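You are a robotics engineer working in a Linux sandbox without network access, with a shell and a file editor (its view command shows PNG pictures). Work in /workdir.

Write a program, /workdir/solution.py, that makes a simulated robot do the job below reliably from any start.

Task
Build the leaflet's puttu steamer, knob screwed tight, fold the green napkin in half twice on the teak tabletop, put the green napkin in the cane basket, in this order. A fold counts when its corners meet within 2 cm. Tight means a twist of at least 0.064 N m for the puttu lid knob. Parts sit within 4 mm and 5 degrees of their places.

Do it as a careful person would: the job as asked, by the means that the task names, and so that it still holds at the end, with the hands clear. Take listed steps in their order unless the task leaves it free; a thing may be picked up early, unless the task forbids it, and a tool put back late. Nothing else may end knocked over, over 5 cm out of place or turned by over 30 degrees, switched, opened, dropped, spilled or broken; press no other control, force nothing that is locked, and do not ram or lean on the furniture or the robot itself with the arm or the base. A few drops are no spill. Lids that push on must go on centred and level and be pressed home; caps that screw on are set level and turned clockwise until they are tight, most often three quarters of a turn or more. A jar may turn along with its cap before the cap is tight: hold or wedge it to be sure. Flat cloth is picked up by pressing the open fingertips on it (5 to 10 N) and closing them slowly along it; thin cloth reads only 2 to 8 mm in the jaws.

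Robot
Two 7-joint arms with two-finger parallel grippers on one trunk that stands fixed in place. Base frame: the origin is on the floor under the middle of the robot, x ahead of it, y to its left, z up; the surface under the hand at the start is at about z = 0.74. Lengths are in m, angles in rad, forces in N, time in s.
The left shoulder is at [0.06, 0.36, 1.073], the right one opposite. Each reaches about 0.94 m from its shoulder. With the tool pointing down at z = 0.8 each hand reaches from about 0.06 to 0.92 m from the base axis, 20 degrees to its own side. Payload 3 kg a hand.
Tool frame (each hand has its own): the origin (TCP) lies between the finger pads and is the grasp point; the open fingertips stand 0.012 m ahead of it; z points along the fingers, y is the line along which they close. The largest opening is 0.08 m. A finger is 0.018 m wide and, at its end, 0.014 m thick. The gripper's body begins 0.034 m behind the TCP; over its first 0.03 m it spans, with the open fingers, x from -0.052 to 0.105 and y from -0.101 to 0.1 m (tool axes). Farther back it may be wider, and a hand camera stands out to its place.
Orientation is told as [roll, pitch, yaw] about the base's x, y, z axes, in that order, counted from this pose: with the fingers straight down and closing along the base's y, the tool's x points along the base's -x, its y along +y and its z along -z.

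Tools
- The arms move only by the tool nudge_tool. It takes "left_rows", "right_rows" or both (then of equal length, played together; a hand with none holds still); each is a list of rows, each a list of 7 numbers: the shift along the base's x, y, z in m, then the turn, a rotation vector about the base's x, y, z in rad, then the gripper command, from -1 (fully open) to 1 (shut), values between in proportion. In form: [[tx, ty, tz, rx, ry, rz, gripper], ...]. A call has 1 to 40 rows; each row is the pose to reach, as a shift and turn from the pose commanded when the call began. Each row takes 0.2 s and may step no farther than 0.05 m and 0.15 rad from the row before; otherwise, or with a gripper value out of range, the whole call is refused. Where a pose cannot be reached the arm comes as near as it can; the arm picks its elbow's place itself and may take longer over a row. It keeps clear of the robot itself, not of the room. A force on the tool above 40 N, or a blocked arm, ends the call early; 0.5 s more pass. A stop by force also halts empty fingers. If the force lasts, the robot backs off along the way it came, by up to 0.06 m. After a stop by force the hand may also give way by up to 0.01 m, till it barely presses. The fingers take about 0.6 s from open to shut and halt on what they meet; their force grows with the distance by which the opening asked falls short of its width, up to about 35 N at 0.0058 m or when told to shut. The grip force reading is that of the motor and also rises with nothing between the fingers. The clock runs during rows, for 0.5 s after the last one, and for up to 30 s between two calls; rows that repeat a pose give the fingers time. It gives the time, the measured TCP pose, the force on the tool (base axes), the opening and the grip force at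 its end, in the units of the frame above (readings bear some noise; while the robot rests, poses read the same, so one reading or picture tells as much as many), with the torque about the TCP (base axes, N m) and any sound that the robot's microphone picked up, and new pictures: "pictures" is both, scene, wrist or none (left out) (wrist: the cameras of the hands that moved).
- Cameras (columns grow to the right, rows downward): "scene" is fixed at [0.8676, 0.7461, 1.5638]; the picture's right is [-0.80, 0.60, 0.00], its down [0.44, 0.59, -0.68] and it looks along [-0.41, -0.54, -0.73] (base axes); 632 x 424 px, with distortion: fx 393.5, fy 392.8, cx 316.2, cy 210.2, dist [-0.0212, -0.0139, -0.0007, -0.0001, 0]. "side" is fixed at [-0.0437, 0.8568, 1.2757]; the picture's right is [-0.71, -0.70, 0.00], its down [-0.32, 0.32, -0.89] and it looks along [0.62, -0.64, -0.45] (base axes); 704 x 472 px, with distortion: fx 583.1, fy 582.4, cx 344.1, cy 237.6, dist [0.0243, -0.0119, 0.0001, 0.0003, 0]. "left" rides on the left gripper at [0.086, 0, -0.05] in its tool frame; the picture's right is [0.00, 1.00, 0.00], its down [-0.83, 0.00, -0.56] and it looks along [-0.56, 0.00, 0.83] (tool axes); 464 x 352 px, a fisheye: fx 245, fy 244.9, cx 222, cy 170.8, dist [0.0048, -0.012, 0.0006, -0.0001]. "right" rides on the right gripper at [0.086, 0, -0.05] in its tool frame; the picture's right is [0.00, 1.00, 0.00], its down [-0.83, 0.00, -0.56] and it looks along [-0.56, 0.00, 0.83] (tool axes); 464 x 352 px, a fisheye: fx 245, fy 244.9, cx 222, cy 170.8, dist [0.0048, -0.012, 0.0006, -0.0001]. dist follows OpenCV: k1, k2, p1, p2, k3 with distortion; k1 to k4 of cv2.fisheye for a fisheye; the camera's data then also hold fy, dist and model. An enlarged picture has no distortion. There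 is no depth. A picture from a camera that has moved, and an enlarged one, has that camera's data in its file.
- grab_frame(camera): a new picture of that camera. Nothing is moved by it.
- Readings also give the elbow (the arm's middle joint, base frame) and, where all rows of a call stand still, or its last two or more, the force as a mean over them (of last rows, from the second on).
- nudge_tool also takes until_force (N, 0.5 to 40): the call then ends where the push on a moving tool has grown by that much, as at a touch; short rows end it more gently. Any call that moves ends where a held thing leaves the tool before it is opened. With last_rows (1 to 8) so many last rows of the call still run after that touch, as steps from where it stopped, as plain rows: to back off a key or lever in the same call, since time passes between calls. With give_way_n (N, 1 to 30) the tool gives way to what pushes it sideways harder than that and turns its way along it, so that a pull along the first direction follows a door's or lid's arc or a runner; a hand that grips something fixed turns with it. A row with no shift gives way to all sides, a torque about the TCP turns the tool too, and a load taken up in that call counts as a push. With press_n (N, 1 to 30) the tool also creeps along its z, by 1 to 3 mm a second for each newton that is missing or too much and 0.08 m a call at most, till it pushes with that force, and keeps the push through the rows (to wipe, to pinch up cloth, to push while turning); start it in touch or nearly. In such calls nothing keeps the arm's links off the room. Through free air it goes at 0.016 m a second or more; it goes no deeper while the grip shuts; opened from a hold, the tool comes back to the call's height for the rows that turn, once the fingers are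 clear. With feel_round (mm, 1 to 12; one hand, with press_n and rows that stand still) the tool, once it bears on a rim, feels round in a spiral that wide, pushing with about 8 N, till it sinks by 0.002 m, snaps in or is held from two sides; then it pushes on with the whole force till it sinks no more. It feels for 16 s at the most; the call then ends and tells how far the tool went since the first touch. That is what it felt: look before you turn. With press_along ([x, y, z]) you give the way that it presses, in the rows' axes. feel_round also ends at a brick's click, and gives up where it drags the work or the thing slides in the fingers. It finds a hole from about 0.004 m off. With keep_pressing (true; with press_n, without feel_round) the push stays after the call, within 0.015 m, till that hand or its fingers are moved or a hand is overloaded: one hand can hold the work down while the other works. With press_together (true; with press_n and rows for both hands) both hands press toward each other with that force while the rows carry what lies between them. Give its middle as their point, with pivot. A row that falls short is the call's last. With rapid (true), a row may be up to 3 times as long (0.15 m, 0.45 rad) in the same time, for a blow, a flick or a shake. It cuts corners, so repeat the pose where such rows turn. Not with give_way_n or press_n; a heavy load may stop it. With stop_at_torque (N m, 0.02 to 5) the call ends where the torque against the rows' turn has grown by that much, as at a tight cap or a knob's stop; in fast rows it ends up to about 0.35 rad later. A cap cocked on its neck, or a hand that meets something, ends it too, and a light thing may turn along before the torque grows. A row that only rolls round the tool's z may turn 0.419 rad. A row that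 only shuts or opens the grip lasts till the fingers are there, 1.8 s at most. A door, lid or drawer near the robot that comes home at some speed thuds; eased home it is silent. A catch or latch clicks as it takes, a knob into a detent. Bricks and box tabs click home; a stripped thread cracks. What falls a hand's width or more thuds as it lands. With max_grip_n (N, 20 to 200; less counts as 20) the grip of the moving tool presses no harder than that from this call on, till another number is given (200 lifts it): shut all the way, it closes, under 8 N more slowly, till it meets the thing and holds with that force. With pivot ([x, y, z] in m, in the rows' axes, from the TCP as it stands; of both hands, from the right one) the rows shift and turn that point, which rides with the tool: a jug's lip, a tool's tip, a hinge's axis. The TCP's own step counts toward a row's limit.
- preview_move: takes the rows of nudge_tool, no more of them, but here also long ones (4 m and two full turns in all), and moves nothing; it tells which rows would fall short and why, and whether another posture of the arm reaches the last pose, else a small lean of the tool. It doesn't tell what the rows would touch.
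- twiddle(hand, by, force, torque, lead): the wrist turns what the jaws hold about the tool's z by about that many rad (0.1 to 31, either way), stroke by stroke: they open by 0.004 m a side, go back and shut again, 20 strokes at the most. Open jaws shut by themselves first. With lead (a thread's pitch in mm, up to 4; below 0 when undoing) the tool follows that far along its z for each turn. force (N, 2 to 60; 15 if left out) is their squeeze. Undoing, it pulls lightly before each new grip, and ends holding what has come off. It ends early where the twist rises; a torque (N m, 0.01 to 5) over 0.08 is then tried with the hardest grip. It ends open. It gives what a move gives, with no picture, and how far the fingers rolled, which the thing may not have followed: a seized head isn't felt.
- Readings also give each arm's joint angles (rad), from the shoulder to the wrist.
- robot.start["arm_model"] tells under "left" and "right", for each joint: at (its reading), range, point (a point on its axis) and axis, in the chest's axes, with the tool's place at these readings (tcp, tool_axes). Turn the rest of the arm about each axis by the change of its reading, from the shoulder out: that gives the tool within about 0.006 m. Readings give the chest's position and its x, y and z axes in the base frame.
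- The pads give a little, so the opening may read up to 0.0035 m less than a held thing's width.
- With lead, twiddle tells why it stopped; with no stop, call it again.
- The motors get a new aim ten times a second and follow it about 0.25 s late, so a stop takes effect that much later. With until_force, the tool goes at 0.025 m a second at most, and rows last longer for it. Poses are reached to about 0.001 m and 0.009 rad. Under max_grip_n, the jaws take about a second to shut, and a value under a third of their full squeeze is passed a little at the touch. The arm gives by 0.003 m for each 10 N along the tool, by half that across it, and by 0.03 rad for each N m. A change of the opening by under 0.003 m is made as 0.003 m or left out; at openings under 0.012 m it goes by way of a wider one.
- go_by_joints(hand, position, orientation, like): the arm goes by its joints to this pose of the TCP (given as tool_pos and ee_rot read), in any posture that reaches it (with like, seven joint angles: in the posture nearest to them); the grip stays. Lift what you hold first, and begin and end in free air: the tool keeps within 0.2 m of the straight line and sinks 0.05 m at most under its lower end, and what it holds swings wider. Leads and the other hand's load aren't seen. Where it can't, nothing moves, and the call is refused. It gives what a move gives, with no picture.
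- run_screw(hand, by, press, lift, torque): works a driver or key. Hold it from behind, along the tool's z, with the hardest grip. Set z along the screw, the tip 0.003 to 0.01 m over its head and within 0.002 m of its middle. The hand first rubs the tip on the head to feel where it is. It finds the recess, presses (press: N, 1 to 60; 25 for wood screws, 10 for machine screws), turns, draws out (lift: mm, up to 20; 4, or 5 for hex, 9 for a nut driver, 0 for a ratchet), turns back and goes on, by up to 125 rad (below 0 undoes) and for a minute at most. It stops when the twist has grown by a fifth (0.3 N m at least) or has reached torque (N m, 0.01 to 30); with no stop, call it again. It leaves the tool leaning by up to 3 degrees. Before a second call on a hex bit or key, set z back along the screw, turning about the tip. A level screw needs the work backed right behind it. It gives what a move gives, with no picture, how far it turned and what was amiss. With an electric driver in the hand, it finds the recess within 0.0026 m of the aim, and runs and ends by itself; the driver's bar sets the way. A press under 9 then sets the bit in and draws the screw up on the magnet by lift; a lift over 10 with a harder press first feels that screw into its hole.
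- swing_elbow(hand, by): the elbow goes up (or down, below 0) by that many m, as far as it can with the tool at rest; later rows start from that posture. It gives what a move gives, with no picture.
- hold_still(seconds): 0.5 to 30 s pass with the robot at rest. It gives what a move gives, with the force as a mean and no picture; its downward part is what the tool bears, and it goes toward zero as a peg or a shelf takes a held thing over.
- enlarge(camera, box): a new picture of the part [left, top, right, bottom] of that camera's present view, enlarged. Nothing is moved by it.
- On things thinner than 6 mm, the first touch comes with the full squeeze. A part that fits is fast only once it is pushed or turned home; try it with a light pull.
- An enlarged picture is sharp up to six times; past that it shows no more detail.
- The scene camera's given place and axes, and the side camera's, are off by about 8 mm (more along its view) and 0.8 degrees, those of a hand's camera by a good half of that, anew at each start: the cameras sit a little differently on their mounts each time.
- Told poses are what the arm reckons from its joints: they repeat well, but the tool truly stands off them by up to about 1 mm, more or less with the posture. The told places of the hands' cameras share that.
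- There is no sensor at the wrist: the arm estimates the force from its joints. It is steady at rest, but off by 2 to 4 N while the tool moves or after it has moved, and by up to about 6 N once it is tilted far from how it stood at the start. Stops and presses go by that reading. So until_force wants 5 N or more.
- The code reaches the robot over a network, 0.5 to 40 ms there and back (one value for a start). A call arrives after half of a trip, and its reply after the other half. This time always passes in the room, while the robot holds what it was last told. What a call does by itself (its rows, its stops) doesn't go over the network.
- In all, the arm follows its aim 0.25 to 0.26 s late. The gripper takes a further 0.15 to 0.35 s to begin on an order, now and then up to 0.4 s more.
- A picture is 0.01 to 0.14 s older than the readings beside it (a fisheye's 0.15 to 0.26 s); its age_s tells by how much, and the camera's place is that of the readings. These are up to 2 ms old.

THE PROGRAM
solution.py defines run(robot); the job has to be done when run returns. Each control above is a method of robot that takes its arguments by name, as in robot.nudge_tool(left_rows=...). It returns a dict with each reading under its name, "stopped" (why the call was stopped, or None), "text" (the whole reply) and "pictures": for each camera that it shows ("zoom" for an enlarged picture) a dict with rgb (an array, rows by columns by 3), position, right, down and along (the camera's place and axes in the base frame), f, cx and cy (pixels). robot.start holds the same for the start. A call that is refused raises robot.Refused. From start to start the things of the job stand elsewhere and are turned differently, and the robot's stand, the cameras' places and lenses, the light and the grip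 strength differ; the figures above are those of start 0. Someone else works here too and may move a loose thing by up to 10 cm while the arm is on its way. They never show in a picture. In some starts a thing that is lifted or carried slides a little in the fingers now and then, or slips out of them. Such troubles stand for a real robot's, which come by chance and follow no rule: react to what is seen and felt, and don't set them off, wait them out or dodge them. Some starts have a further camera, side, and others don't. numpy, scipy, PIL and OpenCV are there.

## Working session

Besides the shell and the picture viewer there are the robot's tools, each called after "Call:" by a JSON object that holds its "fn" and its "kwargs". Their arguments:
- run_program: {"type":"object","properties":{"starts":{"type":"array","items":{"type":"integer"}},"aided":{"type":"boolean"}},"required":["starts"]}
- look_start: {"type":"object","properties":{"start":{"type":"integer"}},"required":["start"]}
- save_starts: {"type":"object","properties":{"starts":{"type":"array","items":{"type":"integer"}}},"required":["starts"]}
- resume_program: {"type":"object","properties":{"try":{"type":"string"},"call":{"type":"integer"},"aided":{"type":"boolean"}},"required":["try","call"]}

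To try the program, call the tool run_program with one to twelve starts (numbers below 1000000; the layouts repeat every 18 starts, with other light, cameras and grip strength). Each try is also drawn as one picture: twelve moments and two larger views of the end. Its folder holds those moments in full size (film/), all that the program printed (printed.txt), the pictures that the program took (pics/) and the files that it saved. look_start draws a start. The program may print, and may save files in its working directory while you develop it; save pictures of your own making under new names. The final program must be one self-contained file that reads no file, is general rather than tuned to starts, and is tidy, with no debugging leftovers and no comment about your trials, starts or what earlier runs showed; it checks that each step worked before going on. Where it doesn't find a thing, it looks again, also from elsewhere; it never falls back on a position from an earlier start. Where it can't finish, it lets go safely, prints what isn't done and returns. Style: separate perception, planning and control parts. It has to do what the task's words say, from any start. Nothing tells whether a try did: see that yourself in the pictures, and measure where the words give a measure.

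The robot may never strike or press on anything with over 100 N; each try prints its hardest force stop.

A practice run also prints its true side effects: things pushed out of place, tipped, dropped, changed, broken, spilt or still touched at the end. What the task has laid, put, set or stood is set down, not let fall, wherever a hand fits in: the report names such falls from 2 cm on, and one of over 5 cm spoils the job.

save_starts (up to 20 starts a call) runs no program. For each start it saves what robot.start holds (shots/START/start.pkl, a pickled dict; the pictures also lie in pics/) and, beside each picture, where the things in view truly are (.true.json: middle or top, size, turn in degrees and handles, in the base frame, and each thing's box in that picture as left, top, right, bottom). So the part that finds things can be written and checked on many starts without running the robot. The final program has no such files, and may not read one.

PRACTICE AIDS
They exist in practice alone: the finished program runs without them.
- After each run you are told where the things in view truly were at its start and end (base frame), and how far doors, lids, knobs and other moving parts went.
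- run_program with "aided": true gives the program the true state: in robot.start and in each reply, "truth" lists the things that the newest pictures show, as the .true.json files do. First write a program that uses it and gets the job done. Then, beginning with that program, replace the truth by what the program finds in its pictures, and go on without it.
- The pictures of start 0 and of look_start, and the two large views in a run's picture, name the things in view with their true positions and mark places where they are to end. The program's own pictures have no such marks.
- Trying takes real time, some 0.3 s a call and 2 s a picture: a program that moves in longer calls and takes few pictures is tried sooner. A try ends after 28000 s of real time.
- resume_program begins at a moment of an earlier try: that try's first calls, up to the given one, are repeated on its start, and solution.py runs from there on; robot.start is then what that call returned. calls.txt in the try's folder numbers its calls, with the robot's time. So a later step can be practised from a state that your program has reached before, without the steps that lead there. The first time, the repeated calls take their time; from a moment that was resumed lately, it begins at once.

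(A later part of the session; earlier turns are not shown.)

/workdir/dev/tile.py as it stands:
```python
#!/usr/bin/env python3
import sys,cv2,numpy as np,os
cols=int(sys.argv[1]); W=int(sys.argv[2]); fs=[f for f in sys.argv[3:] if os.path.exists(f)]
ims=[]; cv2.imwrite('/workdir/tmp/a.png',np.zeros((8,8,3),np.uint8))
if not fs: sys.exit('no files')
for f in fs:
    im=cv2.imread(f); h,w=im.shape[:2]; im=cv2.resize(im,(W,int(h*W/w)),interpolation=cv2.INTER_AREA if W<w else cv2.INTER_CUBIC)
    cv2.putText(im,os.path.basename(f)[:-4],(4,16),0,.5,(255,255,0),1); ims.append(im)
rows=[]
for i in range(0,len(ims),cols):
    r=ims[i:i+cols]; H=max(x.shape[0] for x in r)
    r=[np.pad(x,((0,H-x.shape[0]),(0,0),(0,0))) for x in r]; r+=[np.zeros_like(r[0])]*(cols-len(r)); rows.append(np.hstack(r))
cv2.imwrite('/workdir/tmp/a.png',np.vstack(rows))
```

```bash
cd /workdir && sed -n 128,182p src/46_lays.py; cat dev/dbg.py; cat dev/exp.sh; for f in tmp/cl_short.py tmp/c_common.py tmp/k_common.py tmp/f_common.py tmp/e_c3.py; do echo "#### $f"; cat $f; done
```

```text
    for opening in (0.044, 0.034):
        opened = [pose.shifted(ahead * opening / 2) for pose in poses]
        even = all(np.ptp(space.room.floor(fingertips(pose, opening + 0.008))) == 0 for pose in opened)
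        if even and space.hand_room(opened, opening).min() > 0.005:
            return opening
    return PARTING


def table_lays(room, hang, drag, on_teak):
    """The lays after which the cloth lies free on the table."""
    lane = (room.basket.p[1] + room.board.p[1]) / 2
    x, y, angles = (grid.ravel() for grid in np.meshgrid(room.front + np.arange(0.1, 0.36, 0.015), lane + np.arange(-0.15, 0.35, 0.02),
                                                         np.arange(48) * np.pi / 24))
    turns = turn(np.outer(angles, UP))
    ends = np.c_[x, y, np.full(len(x), TABLE)] + turns[:, :, 0] * hang.length / 2
    rim = hang.footprint[np.pad(np.zeros((7, 7), bool), 1, constant_values=True).ravel()]
    covered = ends[:, None] + rim @ turns.transpose(0, 2, 1)
    free = room.is_open_table(covered, 0.008).all(axis=1) & ~room.in_basket(covered, 0.008).any(axis=1)
    for pose in room.parts.values():
        free &= norm((covered - pose.p)[..., :2]).min(axis=1) > 0.09
    if on_teak:
        free &= ~room.on_board(covered, 0.012).any(axis=1)
    ends, turns, covered = ends[free], turns[free], covered[free]
    swept = covered - turns[:, None, :, 0] * (drag + 0.03)
    merits = -3 * room.on_board(covered, 0.02).mean(axis=1) - 3 * room.in_basket(swept, 0.01).mean(axis=1)
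    merits -= 0.3 * room.in_basket(covered, 0.03).any(axis=1) + 0.3 * ~room.is_open_table(covered, 0.025).all(axis=1)
    merits -= 3 * (~room.is_open_table(swept) & (swept[..., 0] > room.front)).mean(axis=1)
    return [Lay(Pose(end, R), hang.length + drag + 0.07, merit) for end, R, merit in zip(ends, turns, merits)]


def ploughing(room, hang, lays, gain):
    """Those of the lays that lead away from the table's front edge, begun beyond that edge."""
    ploughs = []
    for lay in lays:
        ahead = lay.end.R[0, 0]
        run = ((lay.end @ hang.footprint[8::9])[:, 0].max() - 0.02 * ahead - room.front + 0.025) / max(ahead, 0.01)
        if ahead > 0.95 and run < hang.length + 0.16:
            ploughs.append(replace(lay, run=run, merit=lay.merit + gain, plough=True))
    return ploughs


def thinned(lays, count):
    """So many of the lays, spread over all headings, the better ones first."""
    groups = {}
    for lay in sorted(lays, key=lambda lay: -lay.merit - 0.3 * np.sin(9973 * lay.end.p.sum())):
        groups.setdefault((round(heading(lay.end.R[:, 0]), 2), lay.plough), []).append(lay)
    return [lay for row in itertools.zip_longest(*groups.values()) for lay in row if lay][:count]


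def pick_eases(space, hangs, sides):
    """For each hang, how easily the hands {hand: side} can pinch it; the fingertips of a hand have to bear on one surface."""
    room, eases, joints = space.room, [], {}
    for hand, side in sides.items():
        picks = [pinching(room, hang, side) for hang in hangs]
        tips = np.array([fingertips(pick, hang.opening) for pick, hang in zip(picks, hangs)])
import builtins, pickle, time, json, os, sys, traceback
_trace=open('trace.txt','w')
np.set_printoptions(precision=4,suppress=True,linewidth=170)
_log=open('log.txt','w'); T0=time.time()
def log(*a): builtins.print(*a,file=_log,flush=True)
TRUTH={}
_call=Rig.call
def _note(r):
    for t in r.get('truth') or []: TRUTH[t['name']+('T' if 'top' in t else '')]=t
def call(s,control,**k):
    r=_call(s,control,**k); _note(r); s.ncall=getattr(s,'ncall',0)+1
    odd=[l for l in r['text'].split('\n') if not l.startswith(('time','left_','right_','chest','left joints allow','right joints allow','taken','stops so far')) and 'cx and cy' not in l]
    if odd: log('  #%d t=%s'%(s.ncall,s.readings['time']),control,' | '.join(odd)[:400])
    R=s.readings; hs=[h for h in HANDS if h+'_rows' in k or k.get('hand')==h] or ['left']
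    builtins.print('#%d t=%s %s'%(s.ncall,R['time'],control),sys._getframe(1).f_code.co_name,'<'.join(f.name for f in traceback.extract_stack()[-7:-2][::-1]),{a:(len(b) if a.endswith('rows') else b) for a,b in k.items() if a not in('like','position','orientation','box')},*['%s p %s r %s w %s gf %s F %s T %s'%(h[0],R[h+'_tool_pos'],R[h+'_ee_rot'],R[h+'_grip_width'],R[h+'_grasp_force'],R[h+'_wrist_force'],R[h+'_wrist_torque']) for h in hs],r['stopped'] or '',file=_trace,flush=True)
    return r
Rig.call=call
def state(g,h,tag=''):
    r=g.readings; log(tag,h,'#%d'%g.ncall,'t',r['time'],'real %.0f'%(time.time()-T0),'p',g.pose(h).p,'rot',r[h+'_ee_rot'],'F',g.force(h),'w',g.width(h),'gf',r[h+'_grasp_force'],'q',np.round(g.joints(h),2))
def keep(name,v):
    v=pickle.loads(pickle.dumps({k:(x.p,x.R) if isinstance(x,Pose) else x for k,x in vars(v).items() if k not in('raw_colours','hidden','mount')}|{'error':v.mount.error,'cast':v.mount.cast,'truth':dict(TRUTH)}))
    pickle.dump(v,open(name+'.vw','wb'))
def _project(c,P):
    A=np.array([c['right'],c['down'],c['along']]); q=(np.array(P)-c['position'])@A.T
    return np.stack([c['cx']+c['f']*q[:,0]/q[:,2],c['cy']+c['f']*q[:,1]/q[:,2]],1)
_cams={}
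def zoom_at(g,name,P,rad,cam='scene'):
    if cam not in _cams: _cams[cam]=g.robot.start['pictures'].get(cam) or g.call('grab_frame',camera=cam)['pictures'][cam]
    c=_cams[cam]; H,W=c['rgb'].shape[:2]; u=_project(c,np.array([P]))[0]; k=c['f']*rad/norm(np.array(P)-c['position'])
    try: p=g.call('enlarge',camera=cam,box=[int(x) for x in (max(0,u[0]-k),max(0,u[1]-k),min(W,u[0]+k),min(H,u[1]+k))])['pictures']['zoom']; cv2.imwrite(name+'.png',p['rgb'][:,:,::-1])
    except StepFailed: pass
def guarded(f):
    def run(robot):
        import traceback
        P=Pilot(robot); P.rig.ncall=0; _note(robot.start)
        try: f(P)
        except Exception: log(traceback.format_exc())
        log('end t %s real %.0f'%(P.rig.readings['time'],time.time()-T0))
    return run
NAMES={POT:'puttu pot',NOZZLE:'steam nozzle',CUP:'puttu cup',SIEVE:'sieve disc',LID:'puttu cup lid',KNOB:'puttu lid knob'}
def tpose(S):
    t=TRUTH[NAMES[S]]; R=turn(UP*np.radians(t['yaw'])); c=np.array(t['centre'])
    return Pose(c-R@[.0245 if S is CUP else 0,0,S.height/2],R)
def tlog(tag,*Ss):
    for S in Ss:
        t=TRUTH[NAMES[S]]; log(' ',tag,S.name,'foot',tpose(S).p,'yaw',t['yaw'],'tilt',t['tilt'])
def cd(tag):
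    if 'green napkin' not in TRUTH: return
    c=np.array(TRUTH['green napkin']['own_corners']); log(tag,'dist',{f'{i}{j}':round(1000*norm(c[i]-c[j])) for i,j in itertools.combinations(range(4),2)},c.tolist())
    return c
def draw_nap(N,view,truth=None,marks=()):
    P=N.plan; im=sample(view.rgb,view.project(P.grid))[:,:,::-1].copy(); I=lambda p:tuple(np.round(P.cells(np.array(p))).astype(int))
    for p,h in zip(N.outline,N.hem):
        cv2.circle(im,I(p),1,(255,80,0) if h>.3 else (0,0,0),-1)
    for t in N.tips:
        if t.likeness>.3: cv2.putText(im,'%.2f'%t.likeness,I(t.p-.025*t.inward-[0,.02,0]),0,.7,(0,255,255),2)

    if truth and 'green napkin' in truth:
      for i,c in enumerate(truth['green napkin']['own_corners']): cv2.circle(im,I(c),4,(0,0,255),-1); cv2.putText(im,'%d:%d'%(i,round(c[2]*1000-741)),I(np.array(c)+[.022,.004,0]),0,.6,(80,80,255),2)
    for m in marks: cv2.drawMarker(im,I(m),(255,255,0),0,22,2)
    cv2.putText(im,'%.2f'%N.share,(5,im.shape[0]-8),0,.8,(255,255,255),2)
    return im[::-1,::-1] if 0 else im
def restore(P,s):
    g=P.rig; R=P.room; D=SAVED[s]; TRUTH.update({k:v for k,v in D['truth'].items() if k not in TRUTH})
    P.mount.cast=np.array(D['cast']); P.mount.error=np.array(D['error'])
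    t=TRUTH['teak tabletopT']['top']; R.front=t[0]-.39; R.ends=(t[1]-.7775,t[1]+.7775)
    def fp(n,off): t=TRUTH[n]; return frame(at_height(t['centre'],TABLE),np.radians(t['yaw']+off))
    R.board=fp('yellow prep board',90); R.basket=fp('cane basket',90); R.leaflet=fp('puttu steamer leaflet',90)@frame(vec(-.0965,0,0),0)
    R.parts={S:tpose(S) for S in PARTS if NAMES[S] in TRUTH}; c=np.array(TRUTH['green napkin']['corners']+TRUTH['green napkin']['own_corners']); R.napkin=c*[1,1,0]+[0,0,TABLE]
def closeup(P,name,p,d=.2,el=.5,r=.06,yaws=ALL_ROUND):
    try: v=P.look(np.array([p]),r,(d,d+.04),(el,el+.15,el+.3),yaws); cv2.imwrite(name+'.png',v.rgb[:,:,::-1])
    except StepFailed as e: log('closeup',name,e)
#!/bin/bash
# solution.py = all sources + debug helpers + experiment from stdin
cd /workdir; cat src/*.py dev/dbg.py - > solution.py; python3 -m py_compile solution.py
#### tmp/cl_short.py
def short_survey(P):
    R=P.room; o=P.overlook()
    V=P.look_round(R.board @ (BOARD.corners * (1.15, 1.5, 1)), 0.02, (0.42, 0.38, 0.46), (1.2, 1.35, 1.05), 3)
    board=fit({BOARD:R.board},[o]+V,(.012,.008,.005,.003,.002,.0015),mount=P.mount)[BOARD]
    vars(R).update(vars(find_room(o)), board=board, napkin=rough_napkin(o)); R.parts={S:tpose(S) for S in PARTS}
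    log('mount',P.mount.error*1000,'front',R.front)
def move_pot(P):
    g=P.rig; R=P.room; L='left'; site=building_site(P.space()); S=P.space([POT]); pot=R.parts[POT]
    ys=ALL_ROUND; a=[Pose(pot.p+UP*.091,pointing_down(y)) for y in ys]; b=[Pose(site+UP*.091,pointing_down(y)) for y in ys]
    ea,eb=S.ease(L,a,.05)[0],S.ease(L,b,.05)[0]; i=np.argmax(np.minimum(ea,eb))
    g.jaws([L],.01); P.travel(L,a[i].raised(.06)); g.move(L,a[i],speed=.08); g.jaws([L],.03,.04,.05,.08)
    g.move(L,a[i].raised(.15)); g.move(L,b[i].raised(.15)); g.move(L,b[i].raised(.015)); g.follow({L:[b[i].raised(-.015)]},until_force=6)
    g.jaws([L],.015); g.move(L,b[i].raised(.12)); g.jaws([L],.08)
    R.parts[POT]=Pose(site,np.eye(3))
def print(*a): log('PRINT',*a); builtins.print(*a)
KEEP=[False]
def seed(P): return int(os.getcwd().split('start')[-1])
#### tmp/c_common.py
SH={'n':0}
def dists():
    c=np.array(TRUTH['green napkin']['own_corners']); return c,sorted(round(1000*norm(c[i]-c[j])) for i,j in itertools.combinations(range(4),2))
_look=Folder.look
def look(F):
    KEEP[0]=False; N=_look(F); SH['n']+=1; name=SH['name']='n%02d'%SH['n']; SH['N']=N; SH['view']=F.view; keep(name,F.view); extra=''
    c,d=dists() if 'green napkin' in TRUTH else (None,None)
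    if N.is_folded(0) and c is not None:
        S=Sheet(N); ideal=S.place(SQUARE*HALF); k=[int(np.argmin(norm(c-p))) for p in ideal]
        extra='sheet '+' '.join('%d:s%.0f/d%.0f/z%.0f'%(k[i],1000*s,1000*norm(level(c[k[i]]-ideal[i])),1000*(c[k[i],2]-F.room.floor(c[k[i]]))-1) for i,s in sorted(enumerate(S.shortfall(SQUARE*HALF)),key=lambda e:k[e[0]]))
    cv2.imwrite(name+'.png',draw_nap(N,F.view,TRUTH))
    if F.folds: zoom_at(F.rig,name+'_s',N.middle,.24 if len(F.folds)<2 else .14)
    log('LOOK',name,'share %.2f'%N.share,'folds',len(F.folds),int(N.is_folded(len(F.folds))),'d',d,'rect',np.round(bounding_rectangle(N.outline)[1],3),extra,'#%d'%F.rig.ncall,'t',F.rig.readings['time'],'real %.0f'%(time.time()-T0)); return N
Folder.look=look
_co=Folder.carry_out
def carry_out(F,C):
    name=SH['name']; H=C.hang; im=draw_nap(SH['N'],SH['view'],TRUTH,list(H.points)); D=lambda q:np.degrees(heading(q.R[:,0]))
    kind='plough' if C.lay.plough else 'stow' if H.pinned else 'fold' if H.length<.2 else 'one' if not H.span else 'thru' if H.slack>.041 else 'hem'
    log(' PLAN',kind,'span %.3f'%H.span,'pick %.0f'%D(H.edge),'end',C.lay.end.p[:2]-[F.room.front,0],'ang %.0f sweep %.0f run %.2f'%(D(C.lay.end),np.degrees(C.sweep),C.lay.run),C.sides)
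    cv2.putText(im,'%s %.0f>%.0f'%(kind,D(H.edge),D(C.lay.end)),(90,im.shape[0]-8),0,.8,(255,255,255),2); cv2.imwrite(name+'.png',im)
    _co(F,C)
Folder.carry_out=carry_out
_taut=Folder.draw_taut
def taut(s,c):
    r=_taut(s,c); log('  taut %.3f -> %.3f'%(c.hang.span,r)); return r
Folder.draw_taut=taut
_pinch=Folder.pinch
def pinch(s,c):
    try: _pinch(s,c)
    finally: log('  pinch',[s.rig.width(h) for h in c.sides],'z',[round(1000*float(s.rig.pose(h).p[2]-c.picks[h].p[2]),1) for h in c.sides],'#%d'%s.rig.ncall)
Folder.pinch=pinch
#### tmp/k_common.py
def corners(): return np.array(TRUTH['green napkin']['own_corners'])
def snap(g):
    g.call('grab_frame',camera='scene'); return corners()
mm=lambda x:np.round(1000*np.asarray(x)).astype(int).tolist()
def wrist(g,name,hands=HANDS,box=(110,90,340,350)):
    for h in hands: cv2.imwrite(name+h[0]+'.png',g.call('enlarge',camera=h,box=list(box))['pictures']['zoom']['rgb'][:,:,::-1])
def spread(c): return sorted(mm([norm(c[i]-c[j]) for i,j in itertools.combinations(range(4),2)]))
#### tmp/f_common.py
def stage(F,tag,E=None,hands=HANDS):
    g=F.rig; E=E or SH['E']; q=(E.inverse()@snap(g))[SH['order']]
    log('    %-7s'%tag,'x',mm(q[:,0]),'y',mm(q[:,1]),'z',mm(q[:,2]),'w',[round(1000*float(g.width(h)),1) for h in hands],'worst',max(mm([norm(a-b) for a,b in itertools.combinations(q,2)])))
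_to=Folder.turn_over
def turn_over(F,T):
    g=F.rig; H=T.hang; D=lambda q:np.degrees(heading(q.R[:,0])); c=snap(g); E=along(T.lay.end,-LOOP); q=E.inverse()@c
    side=np.sign(q[:,1].mean()); E=E@frame(vec(0,side*(H.span/2+CORNER_INSET[0]),0),0); SH['E']=E; o=np.argsort(-q[:,0])
    SH['order']=np.r_[o[:2][np.argsort(q[o[:2],2])],o[2:][np.argsort(-q[o[2:],2])]]; SH['open']=next(h for h,s in T.sides.items() if s==side); SH['T']=T
    log(' PLAN turnover span %.3f splay %.1f drag %.2f pick %.0f'%(H.span,H.splay,T.lay.run,D(H.edge)),'open side',SH['open'],side,'inset',CORNER_INSET[0],'#%d'%g.ncall)
    cv2.imwrite(SH['name']+'.png',draw_nap(SH['N'],SH['view'],TRUTH,list(H.points)))
    stage(F,'edge',along(H.edge,LOOP-LOOP_OPENING/2)@frame(vec(0,side*(H.span/2+CORNER_INSET[0]),0),0))
    try: _to(F,T)
    finally: stage(F,'off'); SH.pop('T')
Folder.turn_over=turn_over
_all=Folder.lifts_all_layers
def lifts(F,T):
    r=_all(F,T); side=T.sides[SH['open']]
    stage(F,'hoist',along(T.start,-.016)@frame(vec(0,side*T.hang.span/2,0),0)); log('    shares',SH.pop('shares',None),r); return r
Folder.lifts_all_layers=lifts
_cs=cloth_share
def cloth_share(v,p):
    r=_cs(v,p); k=SH.setdefault('shares',[]); k.append(round(float(r),2)); name=SH['name']+'_g%d'%len(k); im=cv2.resize(v.rgb[:,:,::-1],None,fx=2,fy=2,interpolation=cv2.INTER_CUBIC)
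    cv2.polylines(im,[cv2.convexHull((2*v.project(p)).astype(np.int32))],True,(0,0,255)); cv2.imwrite(name+'.png',im[100:600,200:700]); keep(name,v); return r
_br=Folder.brush_out
def brush(F,T):
    g=F.rig; stage(F,'placed'); _br(F,T); stage(F,'swept'); on=-T.lay.end.R[:,0]
    g.follow({h:[g.pose(h).raised(.025)] for h in HANDS},speed=.1,rest=2); stage(F,'raised')
    def at(x,z): return {h:p[0] for h,p in T.hands([along(T.lay.end,x,z)],T.hang.span).items()}
    if SH['iron']==0:
        g.follow({h:[at(-.045,.03)[h],at(-.045,.005)[h]] for h in HANDS},speed=.08); g.bear_down(HANDS,12); g.wait(.5)
    else:
        g.opening.update(left=.013,right=.013); g.follow({h:[at(-.002,.03)[h]] for h in HANDS},speed=.08,rest=2)
        g.follow({h:[at(-.002,.006)[h]] for h in HANDS},speed=.08); g.bear_down(HANDS,6); F.work_jaws(HANDS,[.02,.028,.036,.044,.05,.05],on)
    stage(F,'iron%d'%SH['iron'])
Folder.brush_out=brush
_stow=Folder.stow
def stow(F,N):
    SH['stow']=1
    try: _stow(F,N)
    finally: SH.pop('stow')
Folder.stow=stow
def rel(F,tag,R):
    c=snap(F.rig); stage(F,tag,Pose(c[SH['order'][3]],R))
_co2=Folder.carry_out
def carry_out(F,C):
    if 'stow' not in SH: return _co2(F,C)
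    SH['C']=C; rel(F,'before',C.hang.edge.R)
    try: _co2(F,C)
    finally: rel(F,'after',C.lay.end.R); SH.pop('C')
Folder.carry_out=carry_out
_low2=Folder.lower
def lower2(F,C,d):
    if 'C' in SH:
        mid=np.mean([F.rig.pose(h).p for h in C.sides],0); stage(F,'hangs',Pose(mid,C.lay.end.R)); zoom_at(F.rig,SH['name']+'_h',mid-UP*.08,.16)
    _low2(F,C,d)
    if 'C' in SH: rel(F,'laid',C.lay.end.R)
Folder.lower=lower2
_tl=table_lays
def table_lays(room,*a): return _tl(replace(room,parts={POT:room.parts[POT]}),*a)
#### tmp/e_c3.py
STARTS=[162,163,164,166,167,169,172,173,175,176,177,179]
@guarded
def run(P):
    k=STARTS.index(seed(P)); CORNER_INSET[0]=(.02,.034)[k%2]; SH['iron']=k//2%2; TWO_HANDED[0]=k%3==0
    short_survey(P); move_pot(P); F=Folder(P); _imp=F.improve
    def improve(N):
        if SH.get('two'): raise SystemError('enough')
        _imp(N)
    F.improve=improve
    for i in range(12):
        if i>=8 and not F.folds: break
        try:
            if F.advance(): log('STOWED',dists()[1]); return
        except StepFailed as e: print(e)
        if 'order' in SH: SH['two']=1
    F.look()
```

```bash
cd /workdir && cat src/42_clearance.py src/62_pilot.py
```

```text
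# ---------------------------------------------------------------------------
# Planning: room for the hand and the arm
# ---------------------------------------------------------------------------

ARM_BALLS = 8


def hand_boxes(opening):
    """The gripper as boxes (low corner, high corner) in the tool frame; the four of the fingers come first."""
    half = opening / 2
    boxes = []
    for side in (-1, 1):
        boxes.append([(-0.009, side * half, -0.008), (0.009, side * (half + 0.014), FINGERTIP)])
        boxes.append([(-0.011, side * half, -0.034), (0.011, side * (half + 0.027), -0.008)])
    boxes += [[(-0.03, -0.102, -0.11), (0.03, 0.102, -0.034)], [(-0.053, -0.04, -0.11), (0.107, 0.04, -0.034)],
              [(-0.06, -0.06, -0.25), (0.06, 0.06, -0.11)]]
    return np.sort(np.array(boxes), axis=1)


def hand_clearance(poses, boxes, points, most=0.03):
    """For each pose, the least distance from the boxes to the points."""
    room = np.full(len(poses), most)
    middles, halves = boxes.mean(axis=1).astype(np.float32), (np.diff(boxes, axis=1)[:, 0] / 2).astype(np.float32)
    for i, pose in enumerate(poses):
        local = ((points - pose.p) @ pose.R).astype(np.float32)
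        local = local[((local > boxes[:, 0].min(axis=0) - most) & (local < boxes[:, 1].max(axis=0) + most)).all(axis=1)]
        if len(local):
            outside = np.abs(local[:, None] - middles) - halves
            room[i] = min(most, (norm(np.maximum(outside, 0)) + np.minimum(outside.max(axis=2), 0)).min())
    return room


def arm_balls(arm, joints):
    """The arm from the elbow to the fingers as balls, the hand's last: centres for each row of joint angles, and radii."""
    p, R, points, axes = arm.forward(joints)
    elbow, wrist, side = points[:, 3], points[:, 4], axes[:, 5]
    balls = [(wrist + share * (elbow - wrist) + offset * side, radius) for share, offset, radius in (
        (1.0, 0.0, 0.075), (0.75, 0.0, 0.075), (0.5, 0.02, 0.062), (0.25, 0.05, 0.062), (0.0, 0.065, 0.062), (0.0, -0.025, 0.062))]
    balls += [(p + R @ vec(*place), radius) for *place, radius in (
        (0, 0, -0.24, 0.055), (0, 0, -0.18, 0.055), (0, 0.035, -0.125, 0.05), (0, -0.035, -0.125, 0.05),
        (0, 0, -0.07, 0.038), (0, 0.07, -0.07, 0.038), (0, -0.07, -0.07, 0.038), (0.086, 0, -0.055, 0.026),
        (0, 0.03, -0.012, 0.022), (0, -0.03, -0.012, 0.022))]
    return np.stack([centre for centre, _ in balls], axis=1), np.array([radius for _, radius in balls])


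def gap_between(first, second):
    """The least gap between two sets of balls, row by row."""
    (a, a_radii), (b, b_radii) = first, second
    return (norm(a[:, :, None] - b[:, None]) - a_radii[:, None] - b_radii).min(axis=(1, 2))


class Space:
    """Judges hand poses by their ease: 1 where there is room to spare, below 0 where the pose cannot be taken."""

    def __init__(self, arms, room, without=()):
        self.arms, self.room = arms, room
        self.points = room.obstacles(without)
        self.tree = cKDTree(self.points)

    def parked(self, hand):
        return Pose(vec(0.4, 0.55, 1.13) if hand == "left" else vec(0.38, self.room.ends[0] + 0.18, 1.05), pointing_down())

    def hand_room(self, poses, opening, most=0.03):
        boxes = hand_boxes(opening)
        corners = np.array([corner for box in boxes[4:] for corner in itertools.product(*box.T)])
        corners = np.array([pose @ corners for pose in poses])
        to_room = np.minimum(corners[..., 2] - self.room.floor(corners), self.room.to_walls(corners) - 0.02).min(axis=1)
        return np.minimum(hand_clearance(poses, boxes, self.points, most), to_room)

    def arm_room(self, hand, joints):
        centres, radii = arm_balls(self.arms[hand], joints)
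        to_things = np.minimum(self.tree.query(centres, distance_upper_bound=0.15)[0], centres[..., 2] - TABLE)
        return (np.minimum(self.room.to_walls(centres), to_things) - radii)[:, :ARM_BALLS].min(axis=1)

    def ease(self, hand, poses, opening, berth=0.012):
        """The ease of each pose, and the joint angles for it."""
        joints, margin = self.arms[hand].solve(poses)
        ease = np.minimum((margin - 0.02) / 0.15, self.arm_room(hand, joints) / 0.03).clip(None, 1)
        open_ones = np.flatnonzero(ease > 0)
        if len(open_ones):
            room = self.hand_room([poses[i] for i in open_ones], opening, berth + 0.002)
            ease[open_ones] = np.minimum(ease[open_ones], (room - 0.002) / berth)
        return ease, joints

    def mutual_ease(self, joints, least_gap=-0.002):
        """The ease that the two arms leave each other, for rows of joint angles {hand: rows}."""
        return ((gap_between(*(arm_balls(self.arms[hand], joints[hand]) for hand in HANDS)) - least_gap) / 0.03).clip(None, 1)

    def lone_ease(self, hand, poses, opening, berth=0.012):
        """As ease, while the other hand is parked."""
        ease, joints = self.ease(hand, poses, opening, berth)
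        idle = self.arms[other(hand)].solve([self.parked(other(hand))])[0]
        return np.minimum(ease, self.mutual_ease({hand: joints, other(hand): idle}, 0.012)), joints

    def path_ease(self, paths, opening):
        """The least ease along the paths {hand: poses}, which are to be followed without a change of posture."""
        solved = {hand: (self.ease if len(paths) == 2 else self.lone_ease)(hand, path, opening) for hand, path in paths.items()}
        joints = {hand: rows for hand, (_, rows) in solved.items()}
        if max(np.abs(np.diff(rows, axis=0)).max() for rows in joints.values()) > 1.5:
            return -1.0
        return min([ease.min() for ease, _ in solved.values()] + ([self.mutual_ease(joints).min()] if len(paths) == 2 else []))

    def relaxed(self, hand, pose, least_lean=0.0):
        """The pose leaned so that the wrist is within easy reach and before the shelf; the higher the hand, the more it may lean."""
        shoulder = self.arms[hand].shoulder
        outward = level(pose.p - shoulder)
        wrist = shoulder + unit(outward) * np.clip(norm(outward), 0.36, 0.7 - 0.35 * max(0.0, pose.p[2] - 1.0))
        if pose.p[2] > SHELF_UNDERSIDE - 0.42:
            wrist[0] = min(wrist[0], self.room.front + SHELF_SETBACK - 0.14)
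        lean = level(pose.p - wrist) / 0.22
        most = np.clip(4 * (pose.p[2] - TABLE - 0.04), least_lean, 0.8)
        return pose.nudged(np.r_[0, 0, 0, np.cross(unit(lean), UP) * min(norm(lean), most)])

    def lifted(self, hand, pose, height):
        """The pose raised to at least that height, and kept off the shoulder, where the arm could not fold enough."""
        rise = max(0.0, height - pose.p[2])
        outward = level(pose.p - 0.2 * pose.axis - self.arms[hand].shoulder)
        return pose.shifted(UP * rise + unit(outward) * np.clip(0.33 - norm(outward), 0, rise / 2))

    def is_short_way(self, hand, start, goal, joints):
        """Whether the hand can go straight to a near goal with room to spare, and the arm's posture has not strayed."""
        if norm(goal.p - start.p) > 0.2 or norm(turn_vector(goal.R @ start.R.T)) > 2.2:
            return False
        ease, angles = self.lone_ease(hand, [start.blend(goal, share) for share in np.linspace(0, 1, 12)], FULL_OPENING, 0.02)
        return ease[1:-1].min() > 0.5 and np.abs(np.diff(np.r_[[joints], angles], axis=0)).max() < 0.4

    def route(self, hand, start, goal, opening):
        """The lowest poses over start and goal between which the arm can swing by its joints."""
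        arm, routes = self.arms[hand], []
        for height in np.arange(0.88, 1.2, 0.06):
            ends = [self.lifted(hand, pose, height) for pose in (start, goal)]
            joints, margins = arm.solve(ends)
            between = np.linspace(*joints, 14)[1:-1]
            poses = [Pose(p, R) for p, R in zip(*arm.forward(between)[:2])]
            room = min(self.arm_room(hand, between).min(), self.hand_room(poses, opening, 0.05).min())
            routes.append((min(room, 0.04) - (margins[1] < 0) - 0.5 * (margins[0] < 0), ends))
            if routes[-1][0] >= 0.04:
                break
        return max(routes, key=lambda route: route[0])[1]


# ---------------------------------------------------------------------------
# Planning: where to look from
# ---------------------------------------------------------------------------

LOOKER = "left"
ALL_ROUND = np.arange(24) * np.pi / 12


def viewpoint(point, distance, yaw, elevation, above_axis=0.2):
    """The tool pose from which the hand camera sees the point a little above its axis, clear of the fingers."""
    R = turn(UP * yaw) @ turn(vec(0, elevation - np.pi / 2 + CAMERA_SLANT - above_axis, 0)) @ FINGERS_DOWN
    sight = vec(-np.sin(CAMERA_SLANT - above_axis), 0, np.cos(CAMERA_SLANT - above_axis))
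    return Pose(point - R @ (distance * sight + CAMERA_MOUNT), R)


def sight_angles(tool, points):
    """The angles (to the right, downward) at which the hand camera sees the points."""
    local = (tool.inverse() @ points - CAMERA_MOUNT) @ turn(vec(0, -CAMERA_SLANT, 0))
    off_axis = np.arctan2(norm(local[:, :2]), local[:, 2])
    return unit(local[:, 1::-1] * (1, -1)) * off_axis[:, None]


def share_in_sight(tool, points):
    right, down = sight_angles(tool, points).T
    return np.mean((np.abs(right) < 0.85) & (down > -0.67) & (down < 0.28))


def plan_look(space, joints, points, distances, elevations, yaws):
    """The easiest pose from which the looking hand sees the points; joints are its present angles."""
    middle = (points.min(axis=0) + points.max(axis=0)) / 2
    options = list(itertools.product(enumerate(distances), enumerate(elevations), yaws))
    poses = [viewpoint(middle, distance, yaw, elevation) for (_, distance), (_, elevation), yaw in options]
    if not poses:
        raise StepFailed("there is no side left from which to look")
    ease, angles = space.lone_ease(LOOKER, poses, FULL_OPENING, 0.025)
    ranks = np.array([first + second for (first, _), (second, _), _ in options])
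    shown = np.array([share_in_sight(pose, points) for pose in poses])
    score = np.where(ease > 0, np.minimum(ease, 0.7) + 3 * shown - 0.1 * ranks - 0.03 * np.abs(angles - joints).max(axis=1), -np.inf)
    if not np.isfinite(score.max()):
        raise StepFailed(f"there is no place from which to look at {np.round(middle, 2)}")
    return poses[np.argmax(score)]


# ---------------------------------------------------------------------------
# Control: moving about the room and looking
# ---------------------------------------------------------------------------

class Pilot:
    """Takes the hands from place to place and keeps the picture of the room."""

    def __init__(self, robot):
        self.rig, self.room, self.mount = Rig(robot), Room(), Mount()

    def space(self, without=()):
        return Space(self.rig.arms, self.room, without)

    def travel(self, hand, goal):
        """Go to the goal, straight if it is near and the way is free, else over everything and down on it from above."""
        rig, space = self.rig, self.space()
        if space.is_short_way(hand, rig.pose(hand), goal, rig.joints(hand)):
            rig.move(hand, goal, spin=0.7)
            return
        up, over = space.route(hand, rig.pose(hand), goal, rig.opening[hand])
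        if norm(up.p - rig.pose(hand).p) > 0.005:
            rig.follow({hand: [up]})
        try:
            rig.swing(hand, over)
        except StepFailed:
            rig.swing(hand, space.parked(hand))
            rig.swing(hand, over)
        if norm(goal.p - rig.pose(hand).p) > 0.004:
            rig.move(hand, goal)

    def park(self, hand):
        place = self.space().parked(hand)
        if norm(self.rig.pose(hand).p - place.p) > 0.05:
            self.travel(hand, place)

    def lens(self):
        return self.rig.call("grab_frame", camera=LOOKER)["pictures"][LOOKER]

    def glance(self, hand):
        """The whole picture of a hand's camera; that of the hand which does not look about is taken to show mostly teak."""
        rig = self.rig
        view = View(rig.call("grab_frame", camera=hand)["pictures"][hand], rig.pose(hand), rig.width(hand), self.mount)
        if hand != LOOKER:
            view.mount = Mount(cast=colour_cast(view))
        return view

    def picture(self, points, margin):
        """A picture from the looking hand, enlarged round the points."""
        rig = self.rig
        tool, opening = rig.pose(LOOKER), rig.width(LOOKER)
        pixels = vec(self.lens["cx"], self.lens["cy"]) + self.lens["f"] * sight_angles(tool, points)
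        border = self.lens["f"] * margin / norm(points.mean(axis=0) - tool @ CAMERA_MOUNT)
        box = np.array([pixels.min(axis=0) - border, pixels.max(axis=0) + border]).clip(0, self.lens["rgb"].shape[1::-1])
        return View(rig.call("enlarge", camera=LOOKER, box=box.astype(int).ravel().tolist())["pictures"]["zoom"], tool, opening, self.mount)

    def look(self, points, margin, distances, elevations, yaws=ALL_ROUND):
        self.park(other(LOOKER))
        self.travel(LOOKER, plan_look(self.space(), self.rig.joints(LOOKER), points, distances, elevations, yaws))
        self.rig.wait(0.5)
        return self.picture(points, margin)

    def look_round(self, points, margin, distances, elevations, count):
        """Pictures of the points from so many sides, as far apart as can be reached, so that the camera's errors cancel."""
        views = [self.look(points, margin, distances, elevations)]
        for apart in (2.9, 2.3, 1.5, 1.5, 1.0)[2 * (count > 2):]:
            taken = np.array([heading(points.mean(axis=0) - view.told.p) for view in views])
            if len(views) < count:
                with contextlib.suppress(StepFailed):
                    views.append(self.look(points, margin, distances, elevations, ALL_ROUND[np.abs(wrap(ALL_ROUND[:, None] - taken)).min(axis=1) > apart]))
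        return views

    def overviews(self):
        """Pictures of the whole table from high up."""
        self.park(other(LOOKER))
        for side in (0.2, 0.35, 0.05):
            self.travel(LOOKER, viewpoint(vec(0.56, side, TABLE), 0.58, np.pi, 1.5, 0.1))
            self.rig.wait(0.5)
            yield self.glance(LOOKER)

    def overlook(self):
        """Find the table and its furniture in one picture, and give that picture."""
        for view in self.overviews():
            try:
                self.mount.cast = colour_cast(view)
                vars(self.room).update(vars(find_room(view)))
                return view
            except StepFailed as trouble:
                print(f"Looking over the table: {trouble}.")
        raise StepFailed("the table with the board and the basket cannot be made out")

    def survey(self):
        """Find everything, and with the board as a gauge the true place of the hand's camera."""
        room, overview = self.room, self.overlook()
        views = self.look_round(room.board @ (BOARD.corners * (1.15, 1.5, 1)), 0.02, (0.42, 0.38, 0.46), (1.2, 1.35, 1.05), 3)
        board = fit({BOARD: room.board}, [overview, *views], (0.012, 0.008, 0.005, 0.003, 0.002, 0.0015), mount=self.mount)[BOARD]
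        vars(room).update(vars(find_room(overview)), board=board, napkin=rough_napkin(overview))
        for part in (POT, LID, NOZZLE, CUP, SIEVE, KNOB):
            pose = find_part(part, views, room)
            if pose is not None:
                room.parts[part] = pose
        room.parts = fit({BOARD: board, **room.parts}, [overview, *views], FINE, mount=self.mount)
        room.board = room.parts.pop(BOARD)
        for part in PARTS:
            if part not in room.parts:
                room.parts[part] = self.search(part)

    def search(self, part):
        """Look for a part ever farther from where it was last seen."""
        room = self.room
        first = room.parts[part].p if part in room.parts else room.board.p
        middles = [first, *sorted((vec(room.front + 0.24, y, TABLE) for y in np.arange(-0.2, room.ends[1] - 0.1, 0.25)), key=lambda p: norm(p - first))]
        for middle, size in zip(middles, [0.15] + [0.24] * len(middles)):
            pose = find_part(part, self.look_round(middle + ring(size, 0, 8), 0.02, (0.38, 0.43, 0.33), (1.2, 1.35, 1.05), 2), room)
            if pose is not None:
                return pose
        raise StepFailed(f"the {part.name} is nowhere to be seen")

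    def inspect(self, part, pose):
        """The part's pose as seen from close by, or None if it is not there."""
        middle = np.array([pose @ (UP * part.height / 2)])
        margin = 0.03 + (0.09 if part.handle else max(part.radius, part.height / 2))
        distances = 0.16 + part.height / 2 + vec(0, 0.03, 0.07, 0.12)
        views = self.look_round(middle, margin, distances, (1.15, 1.0, 1.3), 2)
        pose = find_part(part, views, self.room)
        if part is not KNOB or pose is None:
            return pose
        if right_way_up(pose, views) is None:
            yaws = heading(pose.axis) + np.add.outer((0, np.pi), (0, -0.25, 0.25, -0.45, 0.45)).ravel()
            views.append(self.look(middle, margin, distances, (0.65, 0.8), yaws))
            pose = refine(part, pose, views)[0]
        return right_way_up(pose, views) or pose

    def locate(self, part):
        """Find the part, wherever it is now, and note its pose."""
        for attempt in range(3):
            if attempt or part not in self.room.parts:
                self.room.parts[part] = self.search(part)
            pose = self.inspect(part, self.room.parts[part])
            if pose is not None:
                self.room.parts[part] = pose
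                return pose
        raise StepFailed(f"the {part.name} cannot be made out")
```

```bash
cd /workdir && for s in 162 163 164 166 167 169 173 175 176 177 179; do echo "== $s"; grep -E "^LOOK|^ PLAN|PRINT" runs/053_start$s/log.txt | sed -E 's/ d \[.*\] rect/ rect/; s/ real [0-9]+//; s/folds 0 //; s/ end \[.*\] ang/ ang/; s/ run .*//; s/rect \[[^]]*\]//' | awk '/folds 1/{exit} {print}' | cut -c1-130; done
```

```text
== 162
LOOK n01 share 0.18 0   #30 t 59.7
 PLAN thru span 0.166 pick -127 ang 165 sweep -68
LOOK n02 share 0.56 0   #62 t 122.6
 PLAN plough span 0.237 pick -65 ang -8 sweep 57
LOOK n03 share 0.93 1  sheet 0:s8/d11/z3 1:s5/d6/z0 2:s5/d5/z5 3:s11/d10/z4 #95 t 179.1
 PLAN fold span 0.315 pick -7 ang 75 sweep 82
== 163
LOOK n01 share 0.17 0   #28 t 53.5
 PLAN thru span 0.135 pick -40 ang -83 sweep -43
LOOK n02 share 0.66 0   #64 t 114.1
 PLAN hem span 0.206 pick 124 ang 165 sweep 41
LOOK n03 share 0.80 0   #95 t 171.1
 PLAN plough span 0.251 pick -24 ang -8 sweep 17
LOOK n04 share 0.89 1  sheet 0:s12/d15/z7 1:s5/d4/z0 2:s3/d1/z0 3:s13/d12/z0 #134 t 234.9
 PLAN fold span 0.311 pick -11 ang -90 sweep -79
== 164
LOOK n01 share 0.19 0   #30 t 57.1
 PLAN thru span 0.187 pick 17 ang -45 sweep -62
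LOOK n02 share 0.46 0   #68 t 114.6
 PLAN hem span 0.253 pick 172 ang 165 sweep -7
LOOK n03 share 0.93 1  sheet 0:s7/d5/z0 1:s6/d2/z0 2:s10/d10/z6 3:s10/d15/z1 #103 t 175.9
 PLAN fold span 0.313 pick -15 ang -68 sweep -53
== 166
LOOK n01 share 0.23 0   #30 t 61.8
 PLAN thru span 0.210 pick -13 ang -38 sweep -24
LOOK n02 share 0.55 0   #63 t 116.0
 PLAN hem span 0.252 pick -141 ang 165 sweep -54
LOOK n03 share 0.90 1  sheet 0:s7/d7/z0 1:s4/d3/z0 2:s14/d23/z10 3:s33/d38/z0 #94 t 170.5
 PLAN plough span 0.227 pick -14 ang -8 sweep 7
LOOK n04 share 0.92 1  sheet 0:s12/d13/z0 1:s6/d15/z0 2:s12/d12/z3 3:s16/d13/z1 #126 t 230.7
 PLAN fold span 0.313 pick -3 ang 75 sweep 78
== 167
LOOK n01 share 0.18 0   #31 t 58.6
 PLAN thru span 0.122 pick 106 ang 150 sweep 44
LOOK n02 share 0.33 0   #62 t 121.8
 PLAN hem span 0.144 pick -75 ang -45 sweep 30
LOOK n03 share 0.45 0   #92 t 173.4
 PLAN hem span 0.190 pick -150 ang 150 sweep -60
LOOK n04 share 0.62 0   #122 t 226.7
 PLAN plough span 0.159 pick -5 ang -15 sweep -10
LOOK n05 share 0.83 1  sheet 0:s91/d175/z0 1:s20/d35/z16 2:s4/d8/z8 3:s16/d20/z4 #157 t 283.7
 PLAN hem span 0.248 pick 171 ang 172 sweep 1
LOOK n06 share 0.92 1  sheet 0:s3/d4/z7 1:s19/d45/z22 2:s3/d6/z8 3:s6/d6/z6 #191 t 337.4
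 PLAN hem span 0.187 pick 174 ang 150 sweep -24
LOOK n07 share 0.74 0   #226 t 413.9
 PLAN hem span 0.253 pick -116 ang 172 sweep -71
LOOK n08 share 0.93 1  sheet 0:s3/d3/z5 1:s22/d42/z14 2:s13/d17/z2 3:s13/d34/z0 #261 t 473.9
 PLAN thru span 0.256 pick -16 ang -75 sweep -59
LOOK n09 share 0.89 1  sheet 0:s10/d10/z2 1:s55/d63/z1 2:s6/d8/z6 3:s11/d8/z0 #295 t 534.2
== 169
LOOK n01 share 0.20 0   #28 t 55.7
 PLAN hem span 0.140 pick 173 ang 150 sweep -23
LOOK n02 share 0.52 0   #63 t 113.3
 PLAN hem span 0.129 pick -19 ang -22 sweep -4
LOOK n03 share 0.57 0   #99 t 172.5
 PLAN hem span 0.136 pick 164 ang 158 sweep -7
LOOK n04 share 0.61 0   #134 t 235.6
 PLAN hem span 0.143 pick -26 ang 0 sweep 26
LOOK n05 share 0.62 0   #165 t 298.5
 PLAN hem span 0.126 pick -176 ang 158 sweep -26
LOOK n06 share 0.61 0   #203 t 358.4
 PLAN hem span 0.237 pick -109 ang 158 sweep -93
LOOK n07 share 0.92 1  sheet 0:s13/d13/z0 1:s18/d32/z0 2:s5/d5/z3 3:s9/d14/z7 #238 t 420.0
 PLAN hem span 0.254 pick 68 ang -83 sweep -151
LOOK n08 share 0.95 1  sheet 0:s8/d13/z13 1:s16/d30/z12 2:s8/d26/z7 3:s5/d5/z-5 #267 t 479.1
 PLAN fold span 0.317 pick -81 ang -83 sweep -1
== 173
LOOK n01 share 0.24 0   #29 t 57.0
 PLAN thru span 0.192 pick 141 ang 172 sweep 32
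LOOK n02 share 0.61 0   #64 t 117.7
 PLAN hem span 0.240 pick -43 ang -75 sweep -32
LOOK n03 share 0.89 1  sheet 0:s30/d54/z0 1:s26/d29/z0 2:s5/d35/z17 3:s40/d79/z0 #95 t 171.8
 PLAN hem span 0.308 pick -85 ang -68 sweep 18
LOOK n04 share 0.86 1  sheet 0:s29/d52/z0 1:s14/d15/z0 2:s3/d2/z1 3:s63/d86/z12 #131 t 234.8
 PLAN hem span 0.234 pick -151 ang 120 sweep -89
LOOK n05 share 0.84 1  sheet 0:s20/d27/z0 1:s4/d3/z0 2:s13/d14/z0 3:s52/d98/z0 #165 t 293.7
 PLAN plough span 0.214 pick -52 ang -15 sweep 37
LOOK n06 share 0.88 1  sheet 0:s16/d21/z2 1:s35/d77/z0 2:s14/d13/z0 3:s30/d45/z0 #198 t 347.0
 PLAN hem span 0.215 pick 167 ang 128 sweep -39
LOOK n07 share 0.86 1  sheet 0:s15/d19/z1 1:s5/d5/z0 2:s11/d13/z0 3:s53/d93/z0 #227 t 406.1
 PLAN plough span 0.214 pick -50 ang -15 sweep 35
LOOK n08 share 0.88 1  sheet 0:s18/d26/z2 1:s45/d86/z3 2:s6/d6/z1 3:s24/d42/z0 #260 t 464.5
 PLAN hem span 0.212 pick 166 ang 128 sweep -39
LOOK n09 share 0.87 1  sheet 0:s16/d24/z0 1:s15/d25/z0 2:s10/d11/z2 3:s32/d112/z3 #294 t 520.5
== 175
LOOK n01 share 0.19 0   #30 t 58.3
 PLAN thru span 0.169 pick 7 ang -15 sweep -22
PRINT the napkin slipped out of the fingers
LOOK n02 share 0.36 0   #58 t 117.3
 PLAN hem span 0.139 pick -124 ang 165 sweep -71
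LOOK n03 share 0.64 0   #93 t 179.2
 PLAN hem span 0.206 pick -15 ang -60 sweep -45
LOOK n04 share 0.71 0   #128 t 244.2
 PLAN hem span 0.127 pick -55 ang -15 sweep 40
LOOK n05 share 0.73 0   #162 t 302.0
 PLAN hem span 0.242 pick 163 ang 165 sweep 2
LOOK n06 share 0.85 1  sheet 0:s21/d41/z28 1:s43/d84/z4 2:s5/d5/z0 3:s31/d56/z0 #195 t 361.6
 PLAN hem span 0.250 pick -15 ang -15 sweep -0
LOOK n07 share 0.92 1  sheet 0:s8/d11/z12 1:s43/d83/z0 2:s9/d11/z0 3:s29/d56/z0 #223 t 411.2
 PLAN hem span 0.254 pick 165 ang 165 sweep -0
LOOK n08 share 0.91 1  sheet 0:s10/d14/z13 1:s39/d73/z0 2:s6/d4/z0 3:s25/d26/z0 #258 t 468.7
 PLAN plough span 0.215 pick -10 ang -8 sweep 2
LOOK n09 share 0.94 1  sheet 0:s5/d7/z11 1:s23/d31/z0 2:s24/d41/z0 3:s6/d8/z3 #293 t 527.8
== 176
LOOK n01 share 0.18 0   #29 t 57.6
 PLAN plough span 0.179 pick -44 ang -8 sweep 37
LOOK n02 share 0.53 0   #56 t 112.0
 PLAN hem span 0.236 pick -112 ang 172 sweep -75
LOOK n03 share 0.82 1  sheet 0:s66/d110/z0 1:s5/d2/z3 2:s7/d10/z4 3:s36/d55/z0 #88 t 168.2
 PLAN plough span 0.252 pick -18 ang -8 sweep 10
LOOK n04 share 0.86 1  sheet 0:s30/d52/z2 1:s7/d6/z5 2:s5/d1/z0 3:s21/d32/z2 #121 t 225.7
 PLAN hem span 0.233 pick 171 ang 172 sweep 2
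LOOK n05 share 0.88 1  sheet 0:s25/d38/z11 1:s5/d3/z1 2:s7/d7/z0 3:s24/d37/z0 #155 t 281.1
 PLAN plough span 0.248 pick -10 ang -8 sweep 2
LOOK n06 share 0.85 1  sheet 0:s35/d33/z12 1:s11/d10/z0 2:s4/d1/z0 3:s22/d33/z0 #186 t 335.9
 PLAN hem span 0.254 pick 175 ang 172 sweep -3
LOOK n07 share 0.88 1  sheet 0:s35/d53/z10 1:s6/d3/z1 2:s2/d7/z6 3:s25/d39/z0 #219 t 387.6
 PLAN plough span 0.251 pick -10 ang -8 sweep 2
LOOK n08 share 0.85 1  sheet 0:s36/d54/z5 1:s12/d10/z0 2:s4/d2/z0 3:s24/d36/z0 #250 t 442.4
 PLAN hem span 0.253 pick 176 ang 172 sweep -4
LOOK n09 share 0.85 1  sheet 0:s36/d57/z5 1:s19/d31/z0 2:s0/d9/z4 3:s22/d34/z3 #281 t 493.3
== 177
LOOK n01 share 0.24 0   #30 t 64.7
 PLAN hem span 0.140 pick -144 ang 180 sweep -36
LOOK n02 share 0.46 0   #66 t 124.2
 PLAN plough span 0.263 pick -68 ang 7 sweep 76
LOOK n03 share 0.93 1  sheet 0:s9/d12/z7 1:s8/d8/z0 2:s4/d2/z0 3:s14/d17/z0 #97 t 180.6
 PLAN fold span 0.318 pick -81 ang -90 sweep -9
== 179
LOOK n01 share 0.25 0   #29 t 58.5
 PLAN hem span 0.188 pick 177 ang 180 sweep 3
LOOK n02 share 0.49 0   #58 t 107.3
 PLAN hem span 0.188 pick -40 ang -15 sweep 25
LOOK n03 share 0.84 1  sheet 0:s8/d9/z2 1:s7/d6/z0 2:s22/d45/z0 3:s77/d144/z0 #88 t 157.5
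 PLAN plough span 0.253 pick -18 ang -8 sweep 11
PRINT a pinch came up empty
LOOK n04 share 0.85 1  sheet 0:s11/d10/z0 1:s7/d6/z0 2:s16/d31/z0 3:s76/d141/z0 #111 t 193.7
 PLAN hem span 0.253 pick 164 ang 165 sweep 1
LOOK n05 share 0.93 1  sheet 0:s9/d6/z0 1:s18/d25/z0 2:s13/d16/z0 3:s26/d44/z0 #144 t 242.0
 PLAN plough span 0.255 pick -106 ang 7 sweep 113
LOOK n06 share 0.91 1  sheet 0:s5/d4/z1 1:s7/d3/z0 2:s11/d11/z0 3:s13/d15/z0 #169 t 296.3
 PLAN fold span 0.315 pick -85 ang -75 sweep 10
```

```bash
cd /workdir && python3 dev/tile.py 4 480 runs/053_start176/n0{3,4,5,6}.png runs/053_start173/n0{3,4,5,6}.png runs/053_start175/n0{6,7,8,9}.png
```

```text
(no output)
```

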